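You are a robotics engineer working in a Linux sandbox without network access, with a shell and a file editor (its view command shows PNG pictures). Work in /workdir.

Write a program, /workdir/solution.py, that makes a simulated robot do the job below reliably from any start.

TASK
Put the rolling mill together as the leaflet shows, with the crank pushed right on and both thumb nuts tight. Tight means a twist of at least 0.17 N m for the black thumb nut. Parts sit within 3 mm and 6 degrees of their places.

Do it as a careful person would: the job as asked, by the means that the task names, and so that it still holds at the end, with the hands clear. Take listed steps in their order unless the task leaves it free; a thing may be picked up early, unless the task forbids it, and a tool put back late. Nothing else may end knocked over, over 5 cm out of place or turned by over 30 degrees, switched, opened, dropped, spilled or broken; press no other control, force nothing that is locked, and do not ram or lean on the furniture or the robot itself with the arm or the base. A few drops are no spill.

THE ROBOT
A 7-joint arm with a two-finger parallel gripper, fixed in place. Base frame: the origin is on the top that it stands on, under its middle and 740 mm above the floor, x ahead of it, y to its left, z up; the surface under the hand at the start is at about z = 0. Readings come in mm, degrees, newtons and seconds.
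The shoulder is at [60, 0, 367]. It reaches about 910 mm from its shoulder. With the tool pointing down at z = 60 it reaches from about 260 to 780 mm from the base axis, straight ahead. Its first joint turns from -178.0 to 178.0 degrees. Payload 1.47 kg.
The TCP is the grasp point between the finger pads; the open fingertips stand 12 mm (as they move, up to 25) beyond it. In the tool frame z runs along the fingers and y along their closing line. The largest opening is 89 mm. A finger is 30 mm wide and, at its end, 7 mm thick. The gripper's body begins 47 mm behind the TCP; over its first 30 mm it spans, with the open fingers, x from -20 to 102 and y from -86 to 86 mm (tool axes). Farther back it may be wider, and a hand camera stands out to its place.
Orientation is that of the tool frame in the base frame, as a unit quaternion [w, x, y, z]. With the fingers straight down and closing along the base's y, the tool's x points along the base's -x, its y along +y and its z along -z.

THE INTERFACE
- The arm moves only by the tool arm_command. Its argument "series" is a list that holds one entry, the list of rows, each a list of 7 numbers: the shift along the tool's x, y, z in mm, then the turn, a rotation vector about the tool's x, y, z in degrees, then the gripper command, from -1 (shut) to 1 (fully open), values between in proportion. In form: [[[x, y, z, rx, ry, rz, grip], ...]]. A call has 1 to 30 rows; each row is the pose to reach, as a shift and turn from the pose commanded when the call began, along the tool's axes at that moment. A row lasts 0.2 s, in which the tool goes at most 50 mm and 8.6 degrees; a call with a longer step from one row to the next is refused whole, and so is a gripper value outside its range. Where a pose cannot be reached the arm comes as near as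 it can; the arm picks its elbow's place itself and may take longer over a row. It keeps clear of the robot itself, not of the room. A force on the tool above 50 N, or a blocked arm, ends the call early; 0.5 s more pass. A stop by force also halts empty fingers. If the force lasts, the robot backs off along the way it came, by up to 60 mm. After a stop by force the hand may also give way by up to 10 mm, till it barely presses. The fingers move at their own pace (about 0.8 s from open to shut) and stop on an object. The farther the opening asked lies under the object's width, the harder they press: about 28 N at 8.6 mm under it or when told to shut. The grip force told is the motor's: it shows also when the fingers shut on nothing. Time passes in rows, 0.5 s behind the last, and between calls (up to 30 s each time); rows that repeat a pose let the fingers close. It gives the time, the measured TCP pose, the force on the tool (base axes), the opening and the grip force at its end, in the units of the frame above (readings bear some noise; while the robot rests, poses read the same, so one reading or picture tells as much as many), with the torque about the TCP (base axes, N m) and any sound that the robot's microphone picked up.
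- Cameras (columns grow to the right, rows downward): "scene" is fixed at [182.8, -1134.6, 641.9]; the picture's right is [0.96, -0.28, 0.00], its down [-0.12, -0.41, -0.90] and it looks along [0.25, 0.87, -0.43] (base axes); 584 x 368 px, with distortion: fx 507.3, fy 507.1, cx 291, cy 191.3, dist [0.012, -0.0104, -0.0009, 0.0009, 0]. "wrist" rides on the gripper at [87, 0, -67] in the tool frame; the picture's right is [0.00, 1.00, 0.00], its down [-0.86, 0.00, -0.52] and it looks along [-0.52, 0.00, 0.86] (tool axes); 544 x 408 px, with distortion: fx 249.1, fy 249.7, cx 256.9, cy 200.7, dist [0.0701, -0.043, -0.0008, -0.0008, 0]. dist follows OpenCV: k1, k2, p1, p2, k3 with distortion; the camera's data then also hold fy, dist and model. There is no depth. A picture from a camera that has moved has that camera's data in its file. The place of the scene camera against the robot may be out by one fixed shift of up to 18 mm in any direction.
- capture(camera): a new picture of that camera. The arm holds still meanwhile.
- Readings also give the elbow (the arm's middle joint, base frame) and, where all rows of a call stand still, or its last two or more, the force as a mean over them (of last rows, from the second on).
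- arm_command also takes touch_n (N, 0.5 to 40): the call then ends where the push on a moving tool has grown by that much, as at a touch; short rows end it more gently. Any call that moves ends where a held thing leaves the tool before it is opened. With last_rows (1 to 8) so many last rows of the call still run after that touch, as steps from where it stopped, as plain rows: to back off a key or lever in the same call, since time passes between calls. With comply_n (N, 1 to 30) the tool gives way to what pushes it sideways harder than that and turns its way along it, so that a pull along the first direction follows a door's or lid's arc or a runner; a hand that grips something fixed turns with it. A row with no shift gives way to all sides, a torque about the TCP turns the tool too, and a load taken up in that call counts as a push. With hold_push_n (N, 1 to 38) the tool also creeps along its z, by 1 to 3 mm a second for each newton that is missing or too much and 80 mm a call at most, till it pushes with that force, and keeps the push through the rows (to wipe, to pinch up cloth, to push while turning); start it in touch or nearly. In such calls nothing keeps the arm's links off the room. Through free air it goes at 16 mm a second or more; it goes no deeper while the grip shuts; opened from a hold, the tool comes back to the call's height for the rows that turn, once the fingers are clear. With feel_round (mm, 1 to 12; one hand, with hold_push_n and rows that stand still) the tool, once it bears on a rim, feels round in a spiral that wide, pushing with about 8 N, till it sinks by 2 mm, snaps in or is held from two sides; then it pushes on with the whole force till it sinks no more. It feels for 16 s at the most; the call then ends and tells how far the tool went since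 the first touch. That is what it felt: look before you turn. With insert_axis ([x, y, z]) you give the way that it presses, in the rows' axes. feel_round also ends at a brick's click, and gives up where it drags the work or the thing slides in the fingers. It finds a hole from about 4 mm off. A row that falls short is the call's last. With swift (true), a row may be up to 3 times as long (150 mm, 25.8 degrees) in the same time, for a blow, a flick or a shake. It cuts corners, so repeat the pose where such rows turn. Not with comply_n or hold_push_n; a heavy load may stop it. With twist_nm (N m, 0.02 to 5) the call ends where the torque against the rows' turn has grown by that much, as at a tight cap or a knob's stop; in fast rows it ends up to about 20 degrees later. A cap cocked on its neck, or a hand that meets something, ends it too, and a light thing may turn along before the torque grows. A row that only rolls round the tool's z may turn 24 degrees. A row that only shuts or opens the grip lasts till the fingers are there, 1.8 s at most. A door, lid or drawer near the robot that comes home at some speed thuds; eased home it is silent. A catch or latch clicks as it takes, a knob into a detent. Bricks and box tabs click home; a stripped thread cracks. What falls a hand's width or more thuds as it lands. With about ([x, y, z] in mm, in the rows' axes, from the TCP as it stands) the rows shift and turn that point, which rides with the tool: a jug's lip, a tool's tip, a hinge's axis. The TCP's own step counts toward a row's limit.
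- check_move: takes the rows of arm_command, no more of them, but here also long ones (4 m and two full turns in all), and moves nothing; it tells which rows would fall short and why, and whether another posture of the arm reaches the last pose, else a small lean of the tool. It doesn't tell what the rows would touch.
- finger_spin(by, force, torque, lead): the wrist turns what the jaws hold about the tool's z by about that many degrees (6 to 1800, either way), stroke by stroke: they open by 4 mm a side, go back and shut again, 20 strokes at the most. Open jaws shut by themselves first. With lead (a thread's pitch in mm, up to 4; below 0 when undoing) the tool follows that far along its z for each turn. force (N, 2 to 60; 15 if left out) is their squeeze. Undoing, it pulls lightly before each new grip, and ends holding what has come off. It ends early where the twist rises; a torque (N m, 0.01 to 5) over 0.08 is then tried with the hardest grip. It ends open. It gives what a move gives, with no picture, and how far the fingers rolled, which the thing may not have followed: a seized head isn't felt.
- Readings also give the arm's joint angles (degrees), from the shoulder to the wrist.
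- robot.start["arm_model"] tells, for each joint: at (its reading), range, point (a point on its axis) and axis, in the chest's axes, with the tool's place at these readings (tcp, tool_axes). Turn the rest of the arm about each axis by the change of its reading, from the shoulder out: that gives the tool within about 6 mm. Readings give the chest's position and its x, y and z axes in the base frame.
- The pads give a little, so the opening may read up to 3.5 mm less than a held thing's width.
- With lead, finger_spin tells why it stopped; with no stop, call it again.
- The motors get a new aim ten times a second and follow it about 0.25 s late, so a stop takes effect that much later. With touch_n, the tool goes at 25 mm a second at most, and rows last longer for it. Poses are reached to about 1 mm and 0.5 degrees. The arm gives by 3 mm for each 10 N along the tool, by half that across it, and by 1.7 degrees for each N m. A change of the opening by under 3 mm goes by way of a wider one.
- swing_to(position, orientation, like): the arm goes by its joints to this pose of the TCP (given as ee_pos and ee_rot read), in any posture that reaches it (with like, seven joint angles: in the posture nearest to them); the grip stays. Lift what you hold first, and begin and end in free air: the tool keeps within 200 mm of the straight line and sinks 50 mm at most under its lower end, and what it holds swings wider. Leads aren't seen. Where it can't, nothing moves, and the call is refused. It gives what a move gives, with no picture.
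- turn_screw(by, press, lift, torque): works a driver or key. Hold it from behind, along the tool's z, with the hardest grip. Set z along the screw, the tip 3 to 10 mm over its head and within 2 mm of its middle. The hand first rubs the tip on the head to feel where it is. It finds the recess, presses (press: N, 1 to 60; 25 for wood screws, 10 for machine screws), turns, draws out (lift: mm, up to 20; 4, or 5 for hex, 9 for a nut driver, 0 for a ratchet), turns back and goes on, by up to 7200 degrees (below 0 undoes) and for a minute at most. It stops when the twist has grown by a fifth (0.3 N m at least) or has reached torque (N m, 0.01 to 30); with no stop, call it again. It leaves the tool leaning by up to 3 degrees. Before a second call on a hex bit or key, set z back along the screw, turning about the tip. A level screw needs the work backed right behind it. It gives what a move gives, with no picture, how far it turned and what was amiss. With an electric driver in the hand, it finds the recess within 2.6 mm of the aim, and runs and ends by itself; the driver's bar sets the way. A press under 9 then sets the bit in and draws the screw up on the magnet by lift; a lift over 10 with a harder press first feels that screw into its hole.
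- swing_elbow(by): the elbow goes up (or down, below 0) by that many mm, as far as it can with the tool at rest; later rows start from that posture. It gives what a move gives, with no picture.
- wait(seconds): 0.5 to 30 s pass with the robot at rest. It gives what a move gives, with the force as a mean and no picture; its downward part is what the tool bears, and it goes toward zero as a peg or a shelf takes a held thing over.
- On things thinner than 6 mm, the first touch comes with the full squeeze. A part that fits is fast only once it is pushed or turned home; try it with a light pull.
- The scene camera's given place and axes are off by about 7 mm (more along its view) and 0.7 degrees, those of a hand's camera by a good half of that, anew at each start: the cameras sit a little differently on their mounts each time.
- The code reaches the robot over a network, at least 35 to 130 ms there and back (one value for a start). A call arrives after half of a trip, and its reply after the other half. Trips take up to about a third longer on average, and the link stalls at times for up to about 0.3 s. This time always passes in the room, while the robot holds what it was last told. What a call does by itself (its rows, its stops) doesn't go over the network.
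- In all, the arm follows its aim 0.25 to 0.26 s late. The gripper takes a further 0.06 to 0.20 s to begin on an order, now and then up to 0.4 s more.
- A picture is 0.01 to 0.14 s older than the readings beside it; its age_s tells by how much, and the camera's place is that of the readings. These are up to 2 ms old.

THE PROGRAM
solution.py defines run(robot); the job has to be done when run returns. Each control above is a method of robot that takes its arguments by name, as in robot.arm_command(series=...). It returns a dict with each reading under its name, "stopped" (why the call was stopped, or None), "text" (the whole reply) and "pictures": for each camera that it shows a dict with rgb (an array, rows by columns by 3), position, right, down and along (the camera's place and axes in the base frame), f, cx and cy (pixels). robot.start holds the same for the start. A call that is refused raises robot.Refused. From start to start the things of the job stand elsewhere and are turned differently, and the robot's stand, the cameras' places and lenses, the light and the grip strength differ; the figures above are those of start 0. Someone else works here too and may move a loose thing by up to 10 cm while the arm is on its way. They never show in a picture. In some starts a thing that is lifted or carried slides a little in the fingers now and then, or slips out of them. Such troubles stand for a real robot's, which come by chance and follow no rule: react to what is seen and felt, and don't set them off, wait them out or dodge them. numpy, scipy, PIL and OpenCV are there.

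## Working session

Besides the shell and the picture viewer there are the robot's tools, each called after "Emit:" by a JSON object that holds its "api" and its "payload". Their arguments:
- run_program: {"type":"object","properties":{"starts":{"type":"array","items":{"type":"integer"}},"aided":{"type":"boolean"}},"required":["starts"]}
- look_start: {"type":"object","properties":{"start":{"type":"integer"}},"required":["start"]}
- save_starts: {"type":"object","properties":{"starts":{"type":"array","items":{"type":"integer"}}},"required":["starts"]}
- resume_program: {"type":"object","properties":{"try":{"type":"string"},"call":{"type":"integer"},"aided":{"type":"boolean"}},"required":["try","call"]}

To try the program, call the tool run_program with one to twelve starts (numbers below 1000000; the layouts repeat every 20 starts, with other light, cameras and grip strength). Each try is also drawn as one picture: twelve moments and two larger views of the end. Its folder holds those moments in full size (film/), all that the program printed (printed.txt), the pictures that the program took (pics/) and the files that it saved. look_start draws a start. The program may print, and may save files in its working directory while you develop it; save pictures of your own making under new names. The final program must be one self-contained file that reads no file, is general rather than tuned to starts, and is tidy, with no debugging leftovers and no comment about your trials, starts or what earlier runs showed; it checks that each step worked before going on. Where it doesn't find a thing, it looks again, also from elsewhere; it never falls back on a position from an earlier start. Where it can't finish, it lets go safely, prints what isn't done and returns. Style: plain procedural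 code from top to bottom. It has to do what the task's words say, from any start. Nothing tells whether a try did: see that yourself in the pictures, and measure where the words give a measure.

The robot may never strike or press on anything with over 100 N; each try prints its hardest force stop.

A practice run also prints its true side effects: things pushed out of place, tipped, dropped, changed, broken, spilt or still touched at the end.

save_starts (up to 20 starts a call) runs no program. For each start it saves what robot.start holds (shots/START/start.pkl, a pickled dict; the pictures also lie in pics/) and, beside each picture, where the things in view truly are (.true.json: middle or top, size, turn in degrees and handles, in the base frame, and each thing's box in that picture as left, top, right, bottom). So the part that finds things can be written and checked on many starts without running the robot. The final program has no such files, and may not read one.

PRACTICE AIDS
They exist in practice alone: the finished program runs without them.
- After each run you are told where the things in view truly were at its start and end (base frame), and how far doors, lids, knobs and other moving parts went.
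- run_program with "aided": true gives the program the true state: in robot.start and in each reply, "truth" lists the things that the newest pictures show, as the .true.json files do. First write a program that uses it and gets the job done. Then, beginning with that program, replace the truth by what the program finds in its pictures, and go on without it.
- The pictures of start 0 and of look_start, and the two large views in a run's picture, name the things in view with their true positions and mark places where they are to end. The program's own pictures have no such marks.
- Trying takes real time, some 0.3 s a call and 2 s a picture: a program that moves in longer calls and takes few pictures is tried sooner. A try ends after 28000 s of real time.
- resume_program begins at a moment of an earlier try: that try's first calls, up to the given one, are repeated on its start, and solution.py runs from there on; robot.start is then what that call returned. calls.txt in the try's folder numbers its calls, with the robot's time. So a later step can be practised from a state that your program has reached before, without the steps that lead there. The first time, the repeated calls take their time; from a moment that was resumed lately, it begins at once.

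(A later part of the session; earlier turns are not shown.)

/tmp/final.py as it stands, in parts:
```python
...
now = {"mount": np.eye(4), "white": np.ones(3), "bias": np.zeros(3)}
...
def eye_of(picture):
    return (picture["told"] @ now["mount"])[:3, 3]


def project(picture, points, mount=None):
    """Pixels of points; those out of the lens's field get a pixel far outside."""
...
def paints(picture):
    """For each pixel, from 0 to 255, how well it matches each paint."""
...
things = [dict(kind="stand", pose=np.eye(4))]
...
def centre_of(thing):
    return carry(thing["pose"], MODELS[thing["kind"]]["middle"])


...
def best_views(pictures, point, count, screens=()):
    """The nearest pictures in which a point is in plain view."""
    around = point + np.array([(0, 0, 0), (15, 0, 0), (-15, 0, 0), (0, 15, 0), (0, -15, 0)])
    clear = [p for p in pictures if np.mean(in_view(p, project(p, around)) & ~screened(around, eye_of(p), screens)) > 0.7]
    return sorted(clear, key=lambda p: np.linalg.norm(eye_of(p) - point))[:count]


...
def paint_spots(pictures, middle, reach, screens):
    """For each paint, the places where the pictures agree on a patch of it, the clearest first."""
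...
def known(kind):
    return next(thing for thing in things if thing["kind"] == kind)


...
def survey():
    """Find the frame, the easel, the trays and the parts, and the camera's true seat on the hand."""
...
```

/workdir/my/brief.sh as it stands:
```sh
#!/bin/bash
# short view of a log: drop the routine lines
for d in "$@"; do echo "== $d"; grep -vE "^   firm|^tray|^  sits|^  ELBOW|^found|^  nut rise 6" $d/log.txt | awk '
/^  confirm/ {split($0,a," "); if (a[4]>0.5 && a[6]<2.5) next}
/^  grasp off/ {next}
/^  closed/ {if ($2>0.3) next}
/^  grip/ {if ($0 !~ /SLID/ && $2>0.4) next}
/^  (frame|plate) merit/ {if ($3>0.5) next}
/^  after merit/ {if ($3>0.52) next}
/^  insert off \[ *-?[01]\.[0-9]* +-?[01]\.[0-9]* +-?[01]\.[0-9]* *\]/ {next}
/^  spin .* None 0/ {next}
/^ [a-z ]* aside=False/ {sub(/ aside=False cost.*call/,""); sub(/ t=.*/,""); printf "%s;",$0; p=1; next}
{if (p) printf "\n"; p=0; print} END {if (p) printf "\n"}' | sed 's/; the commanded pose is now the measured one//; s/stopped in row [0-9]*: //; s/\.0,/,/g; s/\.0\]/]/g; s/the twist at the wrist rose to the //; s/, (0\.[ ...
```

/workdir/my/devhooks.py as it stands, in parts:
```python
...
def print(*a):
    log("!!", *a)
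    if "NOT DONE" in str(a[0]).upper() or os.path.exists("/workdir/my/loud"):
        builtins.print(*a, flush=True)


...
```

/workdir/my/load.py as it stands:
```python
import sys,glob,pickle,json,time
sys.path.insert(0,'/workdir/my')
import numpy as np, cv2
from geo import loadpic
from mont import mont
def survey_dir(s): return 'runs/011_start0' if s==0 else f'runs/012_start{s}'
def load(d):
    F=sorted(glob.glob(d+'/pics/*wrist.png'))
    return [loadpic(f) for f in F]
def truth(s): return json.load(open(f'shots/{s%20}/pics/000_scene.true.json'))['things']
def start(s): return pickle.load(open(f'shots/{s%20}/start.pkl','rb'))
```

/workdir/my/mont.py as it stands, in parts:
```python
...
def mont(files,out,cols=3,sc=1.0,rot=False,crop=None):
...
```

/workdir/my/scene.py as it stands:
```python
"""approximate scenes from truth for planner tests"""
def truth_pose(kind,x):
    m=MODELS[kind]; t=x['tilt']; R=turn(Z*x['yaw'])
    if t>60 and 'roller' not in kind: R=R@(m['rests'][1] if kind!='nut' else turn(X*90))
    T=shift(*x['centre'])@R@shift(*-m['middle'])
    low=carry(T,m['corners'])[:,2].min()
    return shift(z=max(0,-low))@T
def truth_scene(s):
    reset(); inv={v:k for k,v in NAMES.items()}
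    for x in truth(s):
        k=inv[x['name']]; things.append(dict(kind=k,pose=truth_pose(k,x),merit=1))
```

Emit:
{"api": "run_program", "payload": {"starts": [20,25,30,36,38,39]}}

```text
start 20: the program ran to its end; ended at 889 s after 404 calls; force stops 0; side effects: none; picture: runs/025_start20/film.png
truly, at the start (base frame, mm): rolling mill frame middle [527.0, 38.0, 74.0], turned 48.0 degrees; bronze bearing block middle [308.0, -263.0, 24.0], turned -111.0 degrees; bronze bearing block middle [267.0, -351.0, 16.0], turned -9.0 degrees; bronze bearing block middle [424.0, 161.0, 16.0], turned -18.0 degrees; bronze bearing block middle [425.0, -71.0, 24.0], turned -41.0 degrees; long shaft roller middle [243.0, -50.0, 28.0], turned 46.0 degrees; steel pressure block middle [381.0, -180.0, 14.0], turned -39.0 degrees; grooved roller middle [280.0, -105.0, 28.0], turned 46.0 degrees; steel pressure block middle [336.0, 26.0, 14.0], turned 155.0 degrees; yellow gear guard middle [412.0, 77.0, 9.0], turned -15.0 degrees; mill top plate middle [525.0, 234.0, 26.0], turned 135.0 degrees; brass adjusting gear middle [646.0, 136.0, 21.0], turned 45.0 degrees; brass adjusting gear middle [706.0, 196.0, 21.0], turned 45.0 degrees; red adjusting handle middle [763.0, 405.0, 12.0], turned 142.0 degrees; rolling mill crank middle [768.0, 258.0, 37.0], turned 21.0 degrees; black thumb nut middle [638.0, -5.0, 8.0], turned -97.0 degrees
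truly, at the end (base frame, mm): rolling mill frame middle [527.0, 38.0, 74.0], turned 48.0 degrees; steel pressure block middle [511.0, 20.0, 118.0], turned -132.0 degrees; yellow gear guard middle [495.0, 2.0, 66.0], turned 48.0 degrees; mill top plate middle [537.0, 50.0, 138.0], turned -132.0 degrees; brass adjusting gear middle [564.0, 80.0, 141.0], turned 33.0 degrees; brass adjusting gear middle [511.0, 20.0, 141.0], turned 19.0 degrees; red adjusting handle middle [763.0, 405.0, 12.0], turned 142.0 degrees; rolling mill crank middle [767.0, 258.0, 37.0], turned 21.0 degrees; black thumb nut middle [540.0, -7.0, 143.0], turned -79.0 degrees; black thumb nut middle [534.0, 106.0, 143.0], turned 87.0 degrees; roller board middle [308.0, -124.0, 15.0], turned 46.0 degrees
Not done: handle, crank (the handle couldn't be fitted)

start 25: the program ran to its end; ended at 1221 s after 595 calls; force stops 0; side effects: none; picture: runs/025_start25/film.png
truly, at the start (base frame, mm): rolling mill frame middle [518.0, -30.0, 74.0], turned 64.0 degrees; bronze bearing block middle [447.0, -161.0, 20.0], turned -80.0 degrees; bronze bearing block middle [158.0, -225.0, 24.0], turned -61.0 degrees; bronze bearing block middle [238.0, -236.0, 24.0], turned -69.0 degrees; bronze bearing block middle [274.0, -342.0, 21.0], turned -145.0 degrees; long shaft roller middle [178.0, -76.0, 28.0], turned 45.0 degrees; steel pressure block middle [382.0, -238.0, 11.0], turned -97.0 degrees; grooved roller middle [214.0, -132.0, 28.0], turned 45.0 degrees; steel pressure block middle [325.0, -198.0, 14.0], turned -169.0 degrees; yellow gear guard middle [261.0, 52.0, 13.0], turned -160.0 degrees; mill top plate middle [405.0, 112.0, 12.0], turned 136.0 degrees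; brass adjusting gear middle [577.0, 154.0, 21.0], turned 35.0 degrees; brass adjusting gear middle [647.0, 203.0, 21.0], turned 35.0 degrees; red adjusting handle middle [650.0, 408.0, 34.0], turned 56.0 degrees; rolling mill crank middle [669.0, 317.0, 37.0], turned -168.0 degrees; black thumb nut middle [666.0, 91.0, 16.0], turned -9.0 degrees
truly, at the end (base frame, mm): rolling mill frame middle [518.0, -30.0, 74.0], turned 64.0 degrees; bronze bearing block middle [542.0, 19.0, 97.0], turned -116.0 degrees; bronze bearing block middle [507.0, -53.0, 66.0], turned -116.0 degrees; bronze bearing block middle [542.0, 19.0, 66.0], turned -116.0 degrees; bronze bearing block middle [507.0, -52.0, 97.0], turned -116.0 degrees; long shaft roller middle [528.0, -9.0, 66.0], turned 64.0 degrees; steel pressure block middle [507.0, -53.0, 118.0], turned -116.0 degrees; grooved roller middle [523.0, -22.0, 97.0], turned 64.0 degrees; steel pressure block middle [542.0, 19.0, 118.0], turned -116.0 degrees; yellow gear guard middle [497.0, -73.0, 66.0], turned 62.0 degrees; mill top plate middle [525.0, -17.0, 138.0], turned -116.0 degrees; brass adjusting gear middle [508.0, -52.0, 141.0], turned 19.0 degrees; brass adjusting gear middle [544.0, 20.0, 141.0], turned 19.0 degrees; red adjusting handle middle [526.0, -17.0, 162.0], turned 64.0 degrees; rolling mill crank middle [559.0, 51.0, 47.0], turned 64.0 degrees; black thumb nut middle [507.0, 37.0, 143.0], turned -38.0 degrees
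Not done: crank (the crank couldn't be fitted)

start 30: the program ran to its end; ended at 576 s after 366 calls; force stops 0; side effects: mill bridge is still touched; picture: runs/025_start30/film.png
truly, at the start (base frame, mm): rolling mill frame middle [442.0, 138.0, 74.0], turned -142.0 degrees; bronze bearing block middle [445.0, -178.0, 19.0], turned 175.0 degrees; bronze bearing block middle [268.0, 80.0, 24.0], turned -22.0 degrees; bronze bearing block middle [610.0, 70.0, 16.0], turned -131.0 degrees; bronze bearing block middle [508.0, 54.0, 16.0], turned 151.0 degrees; long shaft roller middle [219.0, -30.0, 28.0], turned 45.0 degrees; steel pressure block middle [325.0, 4.0, 14.0], turned -3.0 degrees; grooved roller middle [255.0, -86.0, 28.0], turned 45.0 degrees; steel pressure block middle [444.0, -15.0, 6.0], turned -179.0 degrees; yellow gear guard middle [254.0, -254.0, 62.0], turned -56.0 degrees; mill top plate middle [562.0, 287.0, 28.0], turned 43.0 degrees; brass adjusting gear middle [620.0, 191.0, 21.0], turned 43.0 degrees; brass adjusting gear middle [682.0, 249.0, 21.0], turned 43.0 degrees; red adjusting handle middle [763.0, 320.0, 34.0], turned 75.0 degrees; rolling mill crank middle [665.0, 363.0, 37.0], turned 171.0 degrees; black thumb nut middle [674.0, 67.0, 12.0], turned -142.0 degrees
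truly, at the end (base frame, mm): rolling mill frame middle [442.0, 138.0, 74.0], turned -142.0 degrees; bronze bearing block middle [399.0, 104.0, 97.0], turned -142.0 degrees; bronze bearing block middle [399.0, 103.0, 66.0], turned 38.0 degrees; bronze bearing block middle [462.0, 154.0, 66.0], turned -141.0 degrees; bronze bearing block middle [462.0, 154.0, 97.0], turned 39.0 degrees; long shaft roller middle [425.0, 125.0, 66.0], turned -141.0 degrees; steel pressure block middle [400.0, 103.0, 118.0], turned 38.0 degrees; grooved roller middle [436.0, 134.0, 97.0], turned -141.0 degrees; steel pressure block middle [462.0, 154.0, 118.0], turned -141.0 degrees; yellow gear guard middle [480.0, 166.0, 66.0], turned -142.0 degrees; mill top plate middle [425.0, 127.0, 160.0], turned 43.0 degrees; brass adjusting gear middle [620.0, 191.0, 21.0], turned 43.0 degrees; brass adjusting gear middle [682.0, 249.0, 21.0], turned 43.0 degrees; red adjusting handle middle [763.0, 320.0, 34.0], turned 75.0 degrees; rolling mill crank middle [665.0, 363.0, 37.0], turned 171.0 degrees; black thumb nut middle [674.0, 67.0, 12.0], turned -142.0 degrees
Not done: plate, nut, nut, gear, gear, handle, crank (the plate couldn't be fitted)

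start 36: the program ran to its end; ended at 1163 s after 561 calls; force stops 0; side effects: none; picture: runs/025_start36/film.png
truly, at the start (base frame, mm): rolling mill frame middle [488.0, -32.0, 74.0], turned 147.0 degrees; bronze bearing block middle [605.0, -85.0, 16.0], turned 57.0 degrees; bronze bearing block middle [274.0, -435.0, 16.0], turned -138.0 degrees; bronze bearing block middle [282.0, -397.0, 12.0], turned 30.0 degrees; bronze bearing block middle [668.0, -64.0, 16.0], turned 32.0 degrees; long shaft roller middle [249.0, -119.0, 28.0], turned 45.0 degrees; steel pressure block middle [304.0, -20.0, 14.0], turned 77.0 degrees; grooved roller middle [285.0, -175.0, 28.0], turned 45.0 degrees; steel pressure block middle [453.0, -274.0, 11.0], turned -8.0 degrees; yellow gear guard middle [155.0, -224.0, 14.0], turned 59.0 degrees; mill top plate middle [562.0, 153.0, 28.0], turned -76.0 degrees; brass adjusting gear middle [661.0, 74.0, 21.0], turned 45.0 degrees; brass adjusting gear middle [721.0, 134.0, 21.0], turned 45.0 degrees; red adjusting handle middle [790.0, 16.0, 26.0], turned 176.0 degrees; rolling mill crank middle [715.0, 291.0, 37.0], turned 115.0 degrees; black thumb nut middle [720.0, -48.0, 8.0], turned 106.0 degrees
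truly, at the end (base frame, mm): rolling mill frame middle [488.0, -32.0, 74.0], turned 147.0 degrees; bronze bearing block middle [442.0, -2.0, 97.0], turned -33.0 degrees; bronze bearing block middle [442.0, -3.0, 66.0], turned 147.0 degrees; long shaft roller middle [469.0, -20.0, 66.0], turned 147.0 degrees; grooved roller middle [480.0, -28.0, 97.0], turned 147.0 degrees; steel pressure block middle [442.0, -2.0, 118.0], turned 147.0 degrees; yellow gear guard middle [528.0, -59.0, 66.0], turned 147.0 degrees; mill top plate middle [476.0, -24.0, 138.0], turned 147.0 degrees; brass adjusting gear middle [510.0, -47.0, 141.0], turned -47.0 degrees; brass adjusting gear middle [443.0, -3.0, 141.0], turned -47.0 degrees; red adjusting handle middle [476.0, -24.0, 162.0], turned 147.0 degrees; rolling mill crank middle [412.0, 18.0, 47.0], turned 147.0 degrees; black thumb nut middle [531.0, -12.0, 143.0], turned 121.0 degrees; black thumb nut middle [420.0, -36.0, 143.0], turned -30.0 degrees; rolling mill leaflet middle [293.0, 184.0, 133.0], turned 40.0 degrees; gear board middle [693.0, 163.0, 40.0], turned 45.0 degrees

start 38: the program ran to its end; ended at 1155 s after 604 calls; force stops 0; side effects: none; picture: runs/025_start38/film.png
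truly, at the start (base frame, mm): rolling mill frame middle [549.0, 31.0, 74.0], turned 34.0 degrees; bronze bearing block middle [310.0, -309.0, 24.0], turned 30.0 degrees; bronze bearing block middle [610.0, -65.0, 16.0], turned -144.0 degrees; bronze bearing block middle [465.0, -108.0, 24.0], turned 35.0 degrees; bronze bearing block middle [290.0, -14.0, 19.0], turned 123.0 degrees; long shaft roller middle [289.0, -101.0, 28.0], turned 45.0 degrees; steel pressure block middle [364.0, -387.0, 10.0], turned -54.0 degrees; grooved roller middle [325.0, -157.0, 28.0], turned 45.0 degrees; steel pressure block middle [507.0, -254.0, 10.0], turned -8.0 degrees; yellow gear guard middle [440.0, 9.0, 19.0], turned -1.0 degrees; mill top plate middle [635.0, 198.0, 28.0], turned 48.0 degrees; brass adjusting gear middle [702.0, 107.0, 21.0], turned 48.0 degrees; brass adjusting gear middle [759.0, 170.0, 21.0], turned 48.0 degrees; red adjusting handle middle [802.0, 291.0, 34.0], turned 98.0 degrees; rolling mill crank middle [654.0, 301.0, 37.0], turned -10.0 degrees; black thumb nut middle [662.0, -29.0, 8.0], turned 128.0 degrees
truly, at the end (base frame, mm): rolling mill frame middle [549.0, 31.0, 74.0], turned 34.0 degrees; bronze bearing block middle [596.0, 62.0, 66.0], turned 34.0 degrees; bronze bearing block middle [595.0, 62.0, 97.0], turned -146.0 degrees; long shaft roller middle [569.0, 45.0, 66.0], turned 34.0 degrees; steel pressure block middle [529.0, 18.0, 118.0], turned 34.0 degrees; grooved roller middle [558.0, 37.0, 97.0], turned 34.0 degrees; steel pressure block middle [595.0, 62.0, 118.0], turned -146.0 degrees; yellow gear guard middle [509.0, 5.0, 66.0], turned 34.0 degrees; mill top plate middle [562.0, 40.0, 138.0], turned 34.0 degrees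; brass adjusting gear middle [529.0, 17.0, 141.0], turned 34.0 degrees; brass adjusting gear middle [595.0, 62.0, 141.0], turned 4.0 degrees; red adjusting handle middle [801.0, 291.0, 34.0], turned 98.0 degrees; rolling mill crank middle [654.0, 301.0, 37.0], turned -10.0 degrees; black thumb nut middle [550.0, -16.0, 143.0], turned 139.0 degrees; black thumb nut middle [573.0, 95.0, 143.0], turned -81.0 degrees; roller board middle [354.0, -177.0, 15.0], turned 45.0 degrees
Not done: handle, crank (the handle couldn't be fitted)

start 39: the program ran to its end; ended at 1015 s after 466 calls; force stops 2, the hardest at 50 N; side effects: none; picture: runs/025_start39/film.png
truly, at the start (base frame, mm): rolling mill frame middle [509.0, 25.0, 74.0], turned 59.0 degrees; bronze bearing block middle [215.0, -229.0, 24.0], turned -23.0 degrees; bronze bearing block middle [361.0, 17.0, 12.0], turned 53.0 degrees; bronze bearing block middle [623.0, -57.0, 16.0], turned -160.0 degrees; bronze bearing block middle [564.0, -120.0, 16.0], turned -45.0 degrees; long shaft roller middle [232.0, -70.0, 28.0], turned 42.0 degrees; steel pressure block middle [406.0, -187.0, 14.0], turned -169.0 degrees; grooved roller middle [265.0, -128.0, 28.0], turned 42.0 degrees; steel pressure block middle [436.0, 138.0, 6.0], turned -151.0 degrees; yellow gear guard middle [525.0, -186.0, 54.0], turned 167.0 degrees; mill top plate middle [572.0, 251.0, 28.0], turned 46.0 degrees; brass adjusting gear middle [673.0, 156.0, 21.0], turned 45.0 degrees; brass adjusting gear middle [733.0, 217.0, 21.0], turned 45.0 degrees; red adjusting handle middle [855.0, 279.0, 34.0], turned -46.0 degrees; rolling mill crank middle [608.0, 410.0, 23.0], turned -93.0 degrees; black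 thumb nut middle [651.0, 51.0, 8.0], turned -173.0 degrees
truly, at the end (base frame, mm): rolling mill frame middle [509.0, 25.0, 74.0], turned 59.0 degrees; long shaft roller middle [521.0, 43.0, 66.0], turned 59.0 degrees; steel pressure block middle [496.0, 3.0, 118.0], turned 59.0 degrees; yellow gear guard middle [485.0, -16.0, 66.0], turned 59.0 degrees; mill top plate middle [517.0, 38.0, 138.0], turned 59.0 degrees; brass adjusting gear middle [497.0, 4.0, 141.0], turned 29.0 degrees; brass adjusting gear middle [538.0, 73.0, 141.0], turned -61.0 degrees; red adjusting handle middle [517.0, 39.0, 162.0], turned 59.0 degrees; rolling mill crank middle [557.0, 102.0, 47.0], turned 59.0 degrees; black thumb nut middle [504.0, 92.0, 143.0], turned 105.0 degrees; black thumb nut middle [530.0, -18.0, 143.0], turned -1.0 degrees; rolling mill leaflet middle [303.0, 244.0, 133.0], turned 44.0 degrees
```

```bash
cd /workdir && my/brief.sh runs/025_start20 runs/025_start25 runs/025_start30 | cut -c1-200
```

```text
== runs/025_start20
frame [536.   50.1] 48.1 merit 0.72 easel 0.70 mount [-0.7  1.5  0.1] [-0.02 -0.07 -0.39] white [1.03 1.   0.95]
 bearing 34; bearing 51;
  SWUNG [  3.   9.  -0. 131.  -0.  40.  44.] [ 23.  -0.   0. 143.   2.  37. -50.] [  9.  -0.  14. 143.   2.  37. -50.] None
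 long roller 69; bearing 86;
  examine bearing [ 266. -351.   13.] [(0.64, [266, -351, 16], 1)]
 bearing 110; grooved roller 127;
  confirm flat=True merit 0.49 moved 1.1 [1.1 1.6] tilt 10
 pressure block 145;
  SWUNG [-28. -14.  -3. 145.  -1.  49. -80.] [  3.   1.  -0. 129.  -0.  50.  45.] [ -9.   1.  12. 129.  -0.  50.  45.] None
 pressure block 163;
  examine guard [411.  78.   9.] [(0.77, [411, 77, 9], 90)]
 guard aside=True cost 32.2 lean 10 call 186 t=302
  put down short -1.0 True force [-0.5 -0.4  0.2] tilt 90
  examine guard [ 326. -240.   17.] [(0.84, [328, -240, 18], 90)]
 guard 208;
  tap 0.0 0.0 -1.3
  examine guard [494.   3.  66.] [(0.76, [493, 2, 67], 0)]
  examine plate [525. 235.  25.] [(0.8, [524, 235, 26], 11)]
 plate 235;
  SWUNG [ 37.  12.  -2. 118. -27.  49.  97.] [  3.   2.   1. 130.  10.  41. -52.] [ 13.   3. -10. 129.  11.  41. -52.] None
 nut 252;
  spin 586.3 [-0.  -0.1  6.6] 55.0 2 torque asked for 0
  nut rise 0.8 merit 0.71 tight True
 nut 281;
  spin 771.3 [-0.4  0.4  6.4] 149.0 4 torque asked for 0
  nut rise 0.8 merit 0.75 tight True
 gear 309; gear 326;
  leads handle []
  leads handle []
  leads handle []
  leads handle []
!! Not done: handle, crank (the handle couldn't be fitted)
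== runs/025_start25
frame [525.6 -17.5] 63.7 merit 0.72 easel 0.66 mount [ 0.5 -1.3  1.2] [ 0.25  0.54 -0.33] white [0.99 1.   0.96]
  REFUSED [ -2.  32.  -2. 109. -20.  96. 164.] [-70. -37.   0. 152.   0.  66.  60.] it found no way there; nothing moved
  SWUNG [ -2.  32.  -2. 109. -20.  96. 164.] [-70. -37.   0. 152.   0.  66.  60.] [-38. -43. -28. 152. -19.  69.  78.] None
  DRIFT [-70. -37.   0. 152.   0.  66.  60.] [-38. -43. -28. 152. -19.  69.  78.]
 bearing 36; bearing 54;
  insert off [0.7 0.8 2.3] True force [ 0.   0.2 -1.4] gap 23.9
  feel: it sank and bears again, or is held from two sides [-1.   1.3  0.2] [-0.4  0.4  7.3] 0
 long roller aside=True cost 14.0 lean 50 call 74 t=142
  put down short 2.3 True force [-0.5 -0.1 -3.7] tilt 0
 long roller 91;
  confirm flat=True merit 0.59 moved 2.6 [2.6 0.2] tilt 0
  grip 0.38 drop 0  
  TURNED 0.54 4
!! long roller: it has turned in the fingers
  SWUNG [ -3.   4.   1. 126.  -1.  51. -66.] [ 27.  -2.   0. 133.  -0.  50.  -7.] [ 12.  -2.  14. 133.   0.  50.  -7.] None
  put down short 7.6 True force [ 0.   0.2 -3.2] tilt 176
  examine long roller [452. 200.  28.] [(0.69, [454, 201, 20], 169)]
 long roller 117;
  examine bearing [ 275. -343.   20.] [(0.59, [248, -388, 17], 2)]
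  examine bearing [ 248. -388.   17.] [(0.69, [247, -388, 16], 1)]
 bearing 144;
  SWUNG [-61.  -2.  -3. 133.   0.  49.  10.] [ -7.   2.  -0. 128.  -0.  50.  19.] [-29.   2.  22. 128.  -1.  50.  20.] None
  DRIFT [ -7.   7.  -0. 131.  -0.  42.  19.] [-28.   8.  22. 131.  -4.  42.  23.]
  examine bearing [ 451. -159.   20.] [(0.72, [448, -162, 21], 20)]
 bearing 167;
  SWUNG [-21.   4.   1. 125.  -5.  61. -27.] [  4.   2.  -0. 130.  -8.  39.  36.] [ -6.   2.  10. 130.  -9.  39.  36.] None
 grooved roller 184;
  SWUNG [ -4.  10.   2. 129.  -0.  41. -66.] [-36.   0.   0. 142.   0.  38. -89.] [-22.   0. -14. 142.  -0.  38. -90.] None
  examine pressure block [ 383. -239.   11.] [(0.76, [383, -239, 11], 13), (0.14, [324, -259, 13], 0)]
 pressure block 207;
  SWUNG [-36.   2.  -0. 126.  -0.  65. -31.] [ -6.   1.   0. 129.   0.  50.  20.] [-20.   1.  13. 130.   0.  50.  20.] None
  examine pressure block [ 326. -198.   14.] [(0.73, [326, -198, 14], 2)]
 pressure block 230;
  SWUNG [  3.  -2.   1. 158.   9.  40.  13.] [ 24.  -2.  -0. 158.  -9.  39. -13.] [ 14.  -2.  11. 158.  -8.  39. -13.] None
  examine guard [262.  52.  14.] [(0.76, [261, 51, 13], 90)]
 guard aside=True cost 34.8 lean 12 call 252 t=418
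  put down short -0.2 True force [-0.6  0.1  0.3] tilt 90
  examine guard [ 261. -275.   22.] [(0.84, [261, -274, 17], 90)]
 guard aside=True cost 7.6 lean 30 call 273 t=452
  REFUSED [-38.  26.  -2. 125. -17.  57. -18.] [-15.   9.  -2. 151. -67.  66. 158.] it found no way there; nothing moved
  SWUNG [-38.  26.  -2. 125. -17.  57. -18.] [-15.   9.  -2. 151. -67.  66. 158.] [  1.   9. -18. 151. -66.  64. 157.] None
  DRIFT [-15.   9.  -2. 151. -67.  66. 158.] [  1.   9. -18. 151. -66.  64. 157.]
  put down short -0.9 True force [-0.5 -0.1 -0.2] tilt 0
  examine guard [ 260. -276.   61.] [(0.64, [260, -276, 63], 1)]
 guard 295;
  confirm flat=True merit 0.48 moved 1.2 [1.2 2.3] tilt 0
  SWUNG [-53.  -8.   0. 155.   0.  33.  65.] [-10.  -1.  -0. 129.  -0.  52. -74.] [-22.  -1.  12. 129.   0.  53. -74.] None
  tap 0.0 0.0 7.0
  tap -1.4 0.0 -0.1
 plate 313; nut 330;
  spin 720.8 [-0.   0.1  5.9] 21.0 2 torque asked for 0
  nut rise 1.2 merit 0.76 tight True
 nut 359;
  spin 907.5 [-0.3  0.3  6.1] 212.0 4 torque asked for 0
  nut rise 0.9 merit 0.84 tight True
 gear 387; gear 404; handle 420; crank 437;
  closed 0.20 [-0.5  0.1  0. ] 0.0
  grip 0.38 drop 0  
  insert off [-2.7  0.3  0.7] True force [ 0.2 -0.  -0.1] gap 22.0
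  after merit 0.51 False
  examine crank [559.  51.  48.] [(0.3, [499, 47, 164], 16)]
  hunt crank [559.  51.  25.] []
  leads crank [(0.09, [877, -43, 3], 79)]
  examine crank [877. -43.   3.] [(0.38, [1003, 17, 34], 105)]
SHORT [6.8 0.4] [ 14.  77. -11.  42. -64.  30.  93.] [ 13.  77. -11.  41. -64.  30.  93.]
!! crank: the arm falls short
  leads crank [(0.3, [634, 386, 20], 81)]
  examine crank [634. 386.  20.] []
  examine crank [869. -47.  10.] [(0.35, [945, 37, 31], 103)]
  examine crank [489. 263.  26.] []
  leads crank [(0.26, [418, -157, 23], 53)]
  examine crank [ 418. -157.   23.] [(0.21, [402, -173, 18], 95)]
  examine crank [ 140. -112.  117.] [(0.35, [139, -15, 138], 33)]
  leads crank [(0.15, [824, -39, 42], 127)]
  examine crank [824. -39.  42.] []
  leads crank []
!! Not done: crank (the crank couldn't be fitted)
== runs/025_start30
frame [429.8 128.6] -141.7 merit 0.80 easel 0.75 mount [-1.8  2.  -2.4] [ 0.1  -0.25  0.14] white [1.   1.   0.96]
 bearing 36; bearing 53;
  insert off [0.  1.3 3.5] True force [-0.9  2.5 -0.7] gap 23.9
  feel: it sank and bears again, or is held from two sides [ 0.7  1.6 -0. ] [-0.7  1.2  8.1] 0
 long roller 72; bearing 90;
  examine bearing [ 445. -180.   14.] [(0.81, [444, -177, 19], 22)]
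 bearing 113; grooved roller 130; pressure block 148; pressure block 166;
!! pressure block: it slipped in the fingers or out of them
  hunt pressure block [349.  11.  25.] [(0.72, [313, -68, 20], 90)]
  examine pressure block [313. -68.  20.] [(0.75, [313, -67, 20], 89)]
 pressure block aside=True cost 33.2 lean 11 call 191 t=316
  put down short 0.1 True force [ 0.6 -0.7 -0.4] tilt 89
  examine pressure block [474. -67.  12.] [(0.76, [475, -66, 13], 89)]
 pressure block aside=True cost 14.9 lean 29 call 212 t=351
  REFUSED [-22.  20.   5. 141.  75.  26.  43.] [ -37.   43.    3.  110.   46.   76. -156.] it found no way there; nothing moved
  SWUNG [-22.  20.   5. 141.  75.  26.  43.] [ -37.   43.    3.  110.   46.   76. -156.] [-32.  28.  10. 130.  63.  41. -24.] the held thing left the tool
!! pressure block: it slipped in the fingers or out of them
  hunt pressure block [499. -64.  25.] [(0.78, [548, -34, 12], 90), (0.54, [373, 102, 85], 90), (0.51, [375, 94, 121], 90)]
  examine pressure block [548. -34.  12.] [(0.81, [548, -34, 12], 90)]
 pressure block aside=True cost 14.0 lean 60 call 239 t=396
  TURNED 0.84 19
!! pressure block: it has turned in the fingers
  put down short -2.0 True force [ 0.1 -0.5  1. ] tilt 19
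  examine pressure block [475. -66.  10.] [(0.79, [476, -66, 7], 2)]
 pressure block 263; guard 280;
  SWUNG [-50. -14.  -2. 160.  -1.  33.   4.] [ 22.   2.  -0. 125.  -0.  53. 164.] [  3.   3.  19. 124.  -1.  53. 165.] None
  DRIFT [ 22.   2.  -0. 125.  -0.  53. 164.] [  3.   3.  19. 124.  -1.  53. 165.]
  tap 0.0 0.0 6.6
  tap -1.4 0.0 6.7
  tap 0.0 -1.4 6.6
  tap 0.0 1.4 6.3
  tap 1.4 0.0 6.6
  tap -1.4 -1.4 6.9
  tap -1.4 1.4 6.5
  tap 1.4 -1.4 6.6
  tap 1.4 1.4 6.7
  tap -2.8 0.0 6.6
  tap 0.0 -2.8 6.8
  tap 0.0 2.8 6.3
  tap 2.8 0.0 6.6
  tap -2.8 -1.4 6.5
  tap -2.8 1.4 6.9
  tap -1.4 -2.8 6.4
  tap -1.4 2.8 6.8
  tap 1.4 -2.8 6.5
  tap 1.4 2.8 6.5
  tap 2.8 -1.4 6.8
  tap 2.8 1.4 6.8
  tap -2.8 -2.8 6.8
  tap -2.8 2.8 6.5
  tap 2.8 -2.8 6.6
  tap 2.8 2.8 6.5
!! guard: it won't go in
  SWUNG [  9.   3.  13. 125.  -1.  53. 165.] [ 22.   2.  -0. 125.  -0.  53. 164.] [  9.   2.  13. 125.  -1.  53. 164.] None
  tap 0.0 0.0 -0.3
 plate 350;
  grip 0.59 drop 6 [0.15 0.15 0.26 0.39 0.53 0.58 0.59 0.56 0.33 0.25 0.2 ] SLID
!! plate: it slipped in the fingers or out of them
!! plate: no place to put it down
!! plate: no place to put it down
!! plate: no place to put it down
!! plate: no place to put it down
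!! plate: no place to put it down
!! plate: no place to put it down
!! plate: no place to put it down
!! plate: no place to put it down
!! plate: no place to put it down
!! plate: no place to put it down
!! plate: no place to put it down
!! plate: no place to put it down
!! plate: no place to put it down
!! plate: no place to put it down
!! plate: no place to put it down
!! plate: no place to put it down
!! plate: no place to put it down
!! plate: no place to put it down
!! Not done: plate, nut, nut, gear, gear, handle, crank (the plate couldn't be fitted)
!! no place to put it down
!! no place to put it down
!! no place to put it down
```

```bash
cd /workdir && sed -i 's/grep -vE "^   firm/grep -vE "^  SWUNG.*None$|^  DRIFT|^   firm/' my/brief.sh && my/brief.sh runs/025_start36 runs/025_start38 runs/025_start39 | cut -c1-200 | uniq
```

```text
== runs/025_start36
frame [475.4 -24.8] 146.9 merit 0.79 easel 0.77 mount [-4.2  1.4 -2.3] [ 0.2  -0.25  0.  ] white [1.02 1.   0.96]
 bearing 34; bearing 52; long roller 69; bearing 87;
!! bearing: the fingers met something
  examine bearing [ 274. -436.   16.] [(0.74, [274, -436, 16], 1), (0.72, [283, -398, 13], 90)]
 bearing 99;
!! bearing: the fingers met something
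  examine bearing [ 274. -436.   16.] [(0.78, [274, -436, 16], 0)]
 bearing 110;
!! bearing: the fingers met something
  examine bearing [ 274. -436.   16.] [(0.8, [274, -436, 15], 0), (0.68, [283, -398, 12], 89), (0.4, [275, -412, 17], 89)]
 bearing 121;
!! bearing: the fingers met something
  examine bearing [ 274. -436.   16.] [(0.75, [274, -436, 16], 1), (0.7, [283, -399, 12], 90)]
 bearing 132;
!! bearing: the fingers met something
  examine bearing [ 274. -436.   16.] [(0.78, [274, -436, 16], 0), (0.66, [283, -399, 12], 90)]
 bearing 144;
!! bearing: the fingers met something
  examine bearing [ 274. -436.   16.] [(0.77, [274, -436, 16], 0), (0.66, [283, -399, 12], 90)]
 bearing 155;
!! bearing: the fingers met something
  examine bearing [ 274. -435.   16.] [(0.8, [274, -436, 15], 1), (0.67, [283, -399, 12], 89), (0.43, [274, -412, 19], 109)]
 bearing aside=True cost 2.2 lean 1 call 166 t=281
  SWUNG [-64.  22.  -0. 125.   0.  33.  74.] [-24.   9.  -0. 144.  -0.  27.  96.] [-55.  18.   3. 130.   0.  32.  79.] the held thing left the tool
!! bearing: it slipped in the fingers or out of them
  hunt bearing [ 346. -365.   25.] [(0.78, [283, -399, 13], 89), (0.76, [209, -417, 18], 89)]
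  examine bearing [ 283. -399.   13.] [(0.77, [283, -399, 13], 90), (0.76, [209, -416, 18], 90)]
 bearing aside=True cost 7.9 lean 40 call 190 t=317
  REFUSED [-85.  28.   7. 120.  43.  56.  39.] [ -52.   23.    3.  131.   54.   61. -152.] it found no way there; nothing moved
  put down short -0.2 True force [-0.6  0.4  0. ] tilt 0
 bearing 209;
  leads bearing [(0.29, [782, -375, 24], 99)]
  examine bearing [ 782. -375.   24.] []
  leads bearing [(0.69, [208, -417, 17], 89)]
  examine bearing [ 208. -417.   17.] [(0.82, [209, -416, 17], 90)]
 bearing 274; grooved roller 292; pressure block 310;
  examine pressure block [ 453. -275.   11.] [(0.82, [453, -275, 11], 18)]
 pressure block 333;
  examine guard [ 156. -226.   13.] [(0.84, [156, -225, 13], 90)]
 guard aside=True cost 14.0 lean 32 call 356 t=561
  put down short 0.6 True force [-0.3 -0.1  0. ] tilt 0
  examine guard [ 400. -246.   63.] [(0.89, [401, -247, 62], 0)]
 guard 377;
  tap 0.0 0.0 7.0
  tap -1.4 0.0 6.8
  tap 0.0 -1.4 6.7
  tap 0.0 1.4 6.5
  tap 1.4 0.0 -0.1
 plate 402; nut 419;
  spin 842.9 [ 0.2 -0.3  6.6] 238.0 4 torque asked for 0
  nut rise 0.3 merit 0.91 tight True
 nut 449;
  nut rise 7.1 merit 0.79 tight False
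  spin 1027.2 [-0.2  0.4  6.8] 34.0 3 torque asked for 0
  nut rise 1.3 merit 0.78 tight True
 gear 477; gear 494;
  examine handle [783.  12.  33.] [(0.52, [788, 12, 33], 2)]
 handle 516;
  confirm flat=True merit 0.30 moved 2.6 [2.6 7.1] tilt 0
!! handle: it doesn't lie as it seemed to
  examine handle [788.  12.  33.] [(0.65, [790, 16, 26], 1)]
 handle 526; crank 543;
== runs/025_start38
frame [562.   40.4] 33.6 merit 0.77 easel 0.71 mount [-1.3  2.2 -1. ] [0.05 0.12 0.62] white [1.03 1.   0.95]
 bearing 34; bearing 52; long roller 70; bearing 88;
  examine bearing [288. -12.  12.] [(0.79, [290, -13, 19], 24)]
 bearing aside=True cost 6.0 lean 16 call 112 t=185
  put down short 0.6 True force [0.6 0.2 0.7] tilt 0
 bearing 128; grooved roller 145;
  examine pressure block [ 364. -386.    9.] [(0.84, [364, -386, 9], 19)]
 pressure block aside=True cost 5.7 lean 19 call 169 t=269
  put down short -0.7 True force [-0.8 -0.4  0.9] tilt 0
 pressure block 185;
!! pressure block: it slipped in the fingers or out of them
  hunt pressure block [525.  24.  25.] [(0.81, [512, -90, 12], 91)]
  examine pressure block [512. -90.  12.] [(0.78, [512, -91, 13], 90)]
 pressure block aside=True cost 16.2 lean 20 call 209 t=329
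  REFUSED [-12.  14.  -1. 140.  53.  17.  88.] [ -66.   22.    4.  141.   78.   61. -160.] it found no way there; nothing moved
  put down short -2.3 True force [0.2 0.3 0.4] tilt 10
  examine pressure block [ 396. -218.   16.] [(0.83, [395, -218, 14], 1)]
 pressure block 234;
  examine pressure block [ 507. -253.   10.] [(0.84, [507, -253, 10], 24)]
 pressure block aside=True cost 7.1 lean 24 call 257 t=412
  put down short 0.1 True force [-0.6  0.3 -0.7] tilt 0
 pressure block 271;
  examine guard [441.  10.  20.] [(0.94, [440, 10, 19], 99)]
 guard aside=True cost 34.6 lean 3 call 294 t=464
  put down short 0.9 True force [0.2 0.  0.1] tilt 99
  examine guard [ 481. -187.   28.] [(0.91, [481, -184, 17], 90)]
 guard aside=True cost 7.3 lean 40 call 316 t=500
  put down short 0.1 True force [ 0.  -0.3 -0.3] tilt 0
!! guard: no free way
  leads guard [(0.75, [481, -186, 60], 1)]
  examine guard [ 481. -186.   60.] [(0.75, [479, -186, 62], 0)]
 guard 356;
  REFUSED [-16.   8.   2. 155.  34. -14. -20.] [ -5. -12.   1. 149.  46.  25. -76.] it found no way there; nothing moved
  tap 0.0 0.0 7.3
  tap -1.4 0.0 6.8
  tap 0.0 -1.4 7.0
  tap 0.0 1.4 7.2
  tap 1.4 0.0 6.9
  tap -1.4 -1.4 7.2
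  tap -1.4 1.4 7.0
  tap 1.4 -1.4 7.1
  tap 1.4 1.4 7.1
  tap -2.8 0.0 6.9
  tap 0.0 -2.8 7.1
  tap 0.0 2.8 7.0
  tap 2.8 0.0 7.2
  tap -2.8 -1.4 7.0
  tap -2.8 1.4 7.0
  tap -1.4 -2.8 7.0
  tap -1.4 2.8 7.0
  tap 1.4 -2.8 7.1
  tap 1.4 2.8 6.9
  tap 2.8 -1.4 7.0
  tap 2.8 1.4 7.2
  tap -2.8 -2.8 7.1
  tap -2.8 2.8 7.1
  tap 2.8 -2.8 7.3
  tap 2.8 2.8 7.1
!! guard: it won't go in
  tap 0.0 0.0 6.8
  tap -1.4 0.0 6.8
  tap 0.0 -1.4 6.8
  tap 0.0 1.4 7.0
  tap 1.4 0.0 0.2
 plate 435; nut 452;
  spin 855.8 [0.8 0.7 4.9] 2.0 2 torque asked for 0
  nut rise 0.7 merit 0.83 tight True
 nut 480;
  nut rise 7.0 merit 0.89 tight False
  spin 1039.6 [-0.  -0.2  5.2] 190.0 4 torque asked for 0
  nut rise 0.7 merit 0.90 tight True
 gear 509; gear 526;
  leads handle []
!! Not done: handle, crank (the handle couldn't be fitted)
== runs/025_start39
frame [517.5  36.8] 58.7 merit 0.68 easel 0.72 mount [0.8 2.8 0.1] [-0.12 -0.   -0.18] white [1.01 1.   0.98]
 bearing 36; bearing 54;
  insert off [ 0.1 -0.5  4.9] True force [-0.9  2.1  2.6] gap 24.0
  feel: the force on the tool passed its limit at 50 N (the readings are from after the stop) [-0.5  1.   0.4] [-1.3  2.1  6.6] 0
  examine long roller [232. -70.  26.] [(0.59, [232, -70, 28], 20)]
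 long roller 80; bearing 97;
  examine bearing [362.  17.  12.] [(0.59, [361, 16, 12], 90)]
 bearing aside=True cost 9.8 lean 30 call 121 t=198
!! bearing: the fingers met something
  examine bearing [361.  16.  12.] [(0.52, [362, 16, 13], 90)]
 bearing aside=True cost 17.5 lean 10 call 135 t=217
  REFUSED [  7. -11.   0. 153.  -8.  47. -39.] [-14.   8.  -3. 147. -65.  68. 154.] it found no way there; nothing moved
  put down short -0.2 True force [-0.6  0.7  0.1] tilt 20
  examine bearing [ 286. -280.   27.] [(0.78, [290, -273, 24], 1)]
 bearing 162;
  examine grooved roller [ 265. -129.   28.] [(0.52, [265, -129, 29], 179)]
 grooved roller 185;
  confirm flat=True merit 0.49 moved 1.2 [1.2 1.1] tilt 180
  after merit 0.48 True
 pressure block 202;
  after merit 0.45 True
 pressure block 220; guard 237;
  tap 0.0 0.0 7.0
  tap -1.4 0.0 7.1
  tap 0.0 -1.4 6.9
  tap 0.0 1.4 6.8
  tap 1.4 0.0 0.1
 plate 263; nut 280;
  spin 622.6 [ 0.4 -0.2  5.8] 208.0 4 torque asked for 0
  nut rise 0.9 merit 0.74 tight True
 nut 309;
  spin 802.8 [ 0.1 -0.1  6.4] 2.0 2 torque asked for 0
  nut rise 1.0 merit 0.77 tight True
 gear 337;
  examine gear [733. 216.  20.] [(0.64, [733, 216, 21], 1)]
 gear 360;
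  examine handle [854. 278.  35.] [(0.56, [854, 278, 35], 0)]
 handle aside=True cost 8.0 lean 40 call 382 t=876
  grip 0.72 drop 2 [0.66 0.68 0.72 0.69 0.64 0.58 0.51 0.46 0.41 0.38 0.35] SLID
  put down short -1.9 True force [ 0.1  0.8 -0.3] tilt 0
 handle 399;
  examine crank [608. 409.  22.] [(0.7, [609, 409, 22], 81)]
 crank aside=True cost 27.1 lean 9 call 422 t=936
  closed 0.23 [0.1 0.2 0. ] 0.0
  grip 0.36 drop 0  
  TURNED 0.48 3
!! crank: it has turned in the fingers
  put down short -0.2 True force [ 0.   0.6 -0.2] tilt 80
  examine crank [ 389. -190.   31.] [(0.65, [392, -189, 30], 81)]
 crank 445;
  grip 0.69 drop 3 [0.62 0.66 0.69 0.69 0.65 0.61 0.56 0.5  0.46 0.41 0.38] SLID
  insert off [25.5 -0.1  0.9] True force [0.2 0.4 2.8] gap 22.2
  feel: it sank and bears again, or is held from two sides [-1.2 -0.7 -2.4] [ 5.7 -0.8  0.1] 0
```

```bash
cd /workdir && export OMP_NUM_THREADS=1 OPENBLAS_NUM_THREADS=1 && cat > my/w3.py <<'E'
exec(open('my/dev.py').read())
ims=[]
for d,c in (('runs/025_start20',(763,405,12)),('runs/025_start38',(802,291,45)),('runs/023_start4',(646,357,37))):
    v=pickle.load(open(d+'/survey.pkl','rb')); P=v['pictures']; things[:]=v['things']; now.update(mount=v['mount'],white=v['white'])
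    c=np.array(c,float); V=best_views(P,c,4,things[:3]); print(d,len(best_views(P,c,40,things[:3])),[round(np.linalg.norm(eye_of(p)-c)) for p in V],now['white'])
    for p in V:
        u=project(p,c[None])[0].astype(int); a=np.maximum(u-35,0); im=p['rgb'][a[1]:a[1]+70,a[0]:a[0]+70,::-1]; pa=paints(p)[a[1]:a[1]+70,a[0]:a[0]+70][...,[5,4,3]]
        ims+= [cv2.resize(im,None,fx=2,fy=2,interpolation=cv2.INTER_CUBIC),cv2.resize(np.ascontiguousarray(pa),None,fx=2,fy=2)]
    ims+=[np.zeros((9,9,3),np.uint8)]*(8-2*len(V))
    sp=paint_spots(P,centre_of(known('frame')),560,things[:3]); print({k:[(round(float(s),2),p.round().tolist()) for s,p in sp[k] if k=='red' or np.linalg.norm((p-c)[:2])<60] for k in ('red','dark')})
mont(ims,'my/t.png',8)
E
python3 my/w3.py
```

```text
runs/025_start20 3 [402, 631, 827] [1.02564103 1.         0.94642857]
{'red': [(0.67, [786.0, 407.0, 12.0]), (0.29, [742.0, 343.0, 50.0]), (0.26, [754.0, 427.0, 12.0]), (0.19, [766.0, 379.0, 28.0]), (0.17, [738.0, 399.0, 28.0]), (0.15, [718.0, 363.0, 50.0]), (0.13, [630.0, -253.0, 50.0]), (0.13, [666.0, -249.0, 28.0]), (0.13, [690.0, -245.0, 12.0]), (0.13, [870.0, -141.0, 12.0]), (0.12, [822.0, -145.0, 50.0]), (0.12, [850.0, -141.0, 28.0]), (0.11, [554.0, -273.0, 100.0]), (0.11, [466.0, 299.0, 50.0]), (0.11, [754.0, -157.0, 100.0]), (0.1, [698.0, -165.0, 142.0]), (0.09, [486.0, -289.0, 142.0]), (0.09, [690.0, 259.0, 100.0]), (0.09, [898.0, -109.0, 12.0]), (0.08, [938.0, -97.0, 12.0]), (0.07, [726.0, -45.0, 142.0]), (0.07, [658.0, -193.0, 28.0]), (0.07, [682.0, -189.0, 12.0]), (0.07, [790.0, -33.0, 100.0]), (0.07, [626.0, -197.0, 50.0]), (0.06, [690.0, -57.0, 142.0]), (0.06, [898.0, -21.0, 50.0]), (0.06, [790.0, 311.0, 100.0]), (0.06, [642.0, 191.0, 142.0]), (0.06, [794.0, 267.0, 142.0])], 'dark': [(0.8, [754.0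, 395.0, 12.0]), (0.37, [738.0, 371.0, 28.0])]}
runs/025_start38 4 [493, 546, 618, 750] [1.03333333 1.         0.95187166]
{'red': [(0.76, [806.0, 292.0, 50.0]), (0.58, [834.0, 320.0, 28.0]), (0.15, [490.0, 264.0, 50.0]), (0.14, [698.0, -260.0, 12.0]), (0.14, [1010.0, 172.0, 50.0]), (0.13, [994.0, 172.0, 50.0]), (0.13, [1030.0, 168.0, 28.0]), (0.13, [642.0, -272.0, 50.0]), (0.13, [674.0, -264.0, 28.0]), (0.13, [834.0, 196.0, 142.0]), (0.12, [1066.0, 164.0, 12.0]), (0.12, [1010.0, 148.0, 50.0]), (0.11, [1082.0, 132.0, 12.0]), (0.11, [1050.0, 136.0, 28.0]), (0.1, [910.0, 184.0, 100.0]), (0.1, [742.0, 236.0, 100.0]), (0.09, [494.0, -300.0, 142.0]), (0.09, [794.0, 200.0, 142.0]), (0.09, [946.0, 180.0, 50.0]), (0.09, [874.0, -148.0, 12.0]), (0.08, [694.0, 152.0, 142.0]), (0.08, [742.0, 216.0, 100.0]), (0.08, [558.0, -264.0, 142.0]), (0.08, [830.0, -44.0, 100.0]), (0.08, [922.0, -36.0, 50.0]), (0.08, [970.0, -32.0, 12.0]), (0.07, [790.0, 180.0, 142.0]), (0.07, [886.0, -64.0, 12.0]), (0.06, [762.0, -164.0, 100.0]), (0.06, [566.0, -288.0, 100.0]), (0.06, [802.0, -48.0, 100.0]), (0.06, [710.0, -164.0, 142.0]), (0.06, [822.0, -156.0, 50.0]), (0.05, [866.0, -68.0, 28.0]), (0.05, [754.0, -52.0, 142.0]), (0.05, [714.0, -68.0, 142.0])], 'dark': [(0.91, [798.0, 284.0, 12.0])]}
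runs/023_start4 5 [250, 384, 483, 538] [1.00591716 1.         0.95266272]
{'red': [(0.59, [463.0, 150.0, 12.0]), (0.14, [903.0, 70.0, 100.0]), (0.14, [875.0, 58.0, 100.0]), (0.14, [811.0, 66.0, 142.0]), (0.13, [791.0, 58.0, 142.0]), (0.12, [975.0, 70.0, 50.0]), (0.12, [927.0, 74.0, 12.0]), (0.12, [447.0, 290.0, 50.0]), (0.1, [471.0, -290.0, 142.0]), (0.09, [1147.0, 58.0, 28.0]), (0.08, [1063.0, 82.0, 28.0]), (0.07, [1095.0, 46.0, 12.0]), (0.07, [863.0, -142.0, 12.0]), (0.07, [1111.0, 86.0, 12.0]), (0.07, [939.0, -42.0, 12.0]), (0.06, [523.0, -258.0, 142.0]), (0.06, [815.0, -146.0, 50.0]), (0.06, [903.0, -46.0, 50.0]), (0.06, [895.0, -106.0, 12.0]), (0.05, [851.0, -114.0, 50.0]), (0.05, [747.0, -158.0, 100.0]), (0.05, [679.0, -242.0, 12.0])], 'dark': [(0.54, [635.0, 346.0, 12.0]), (0.07, [671.0, 306.0, 100.0])]}
```

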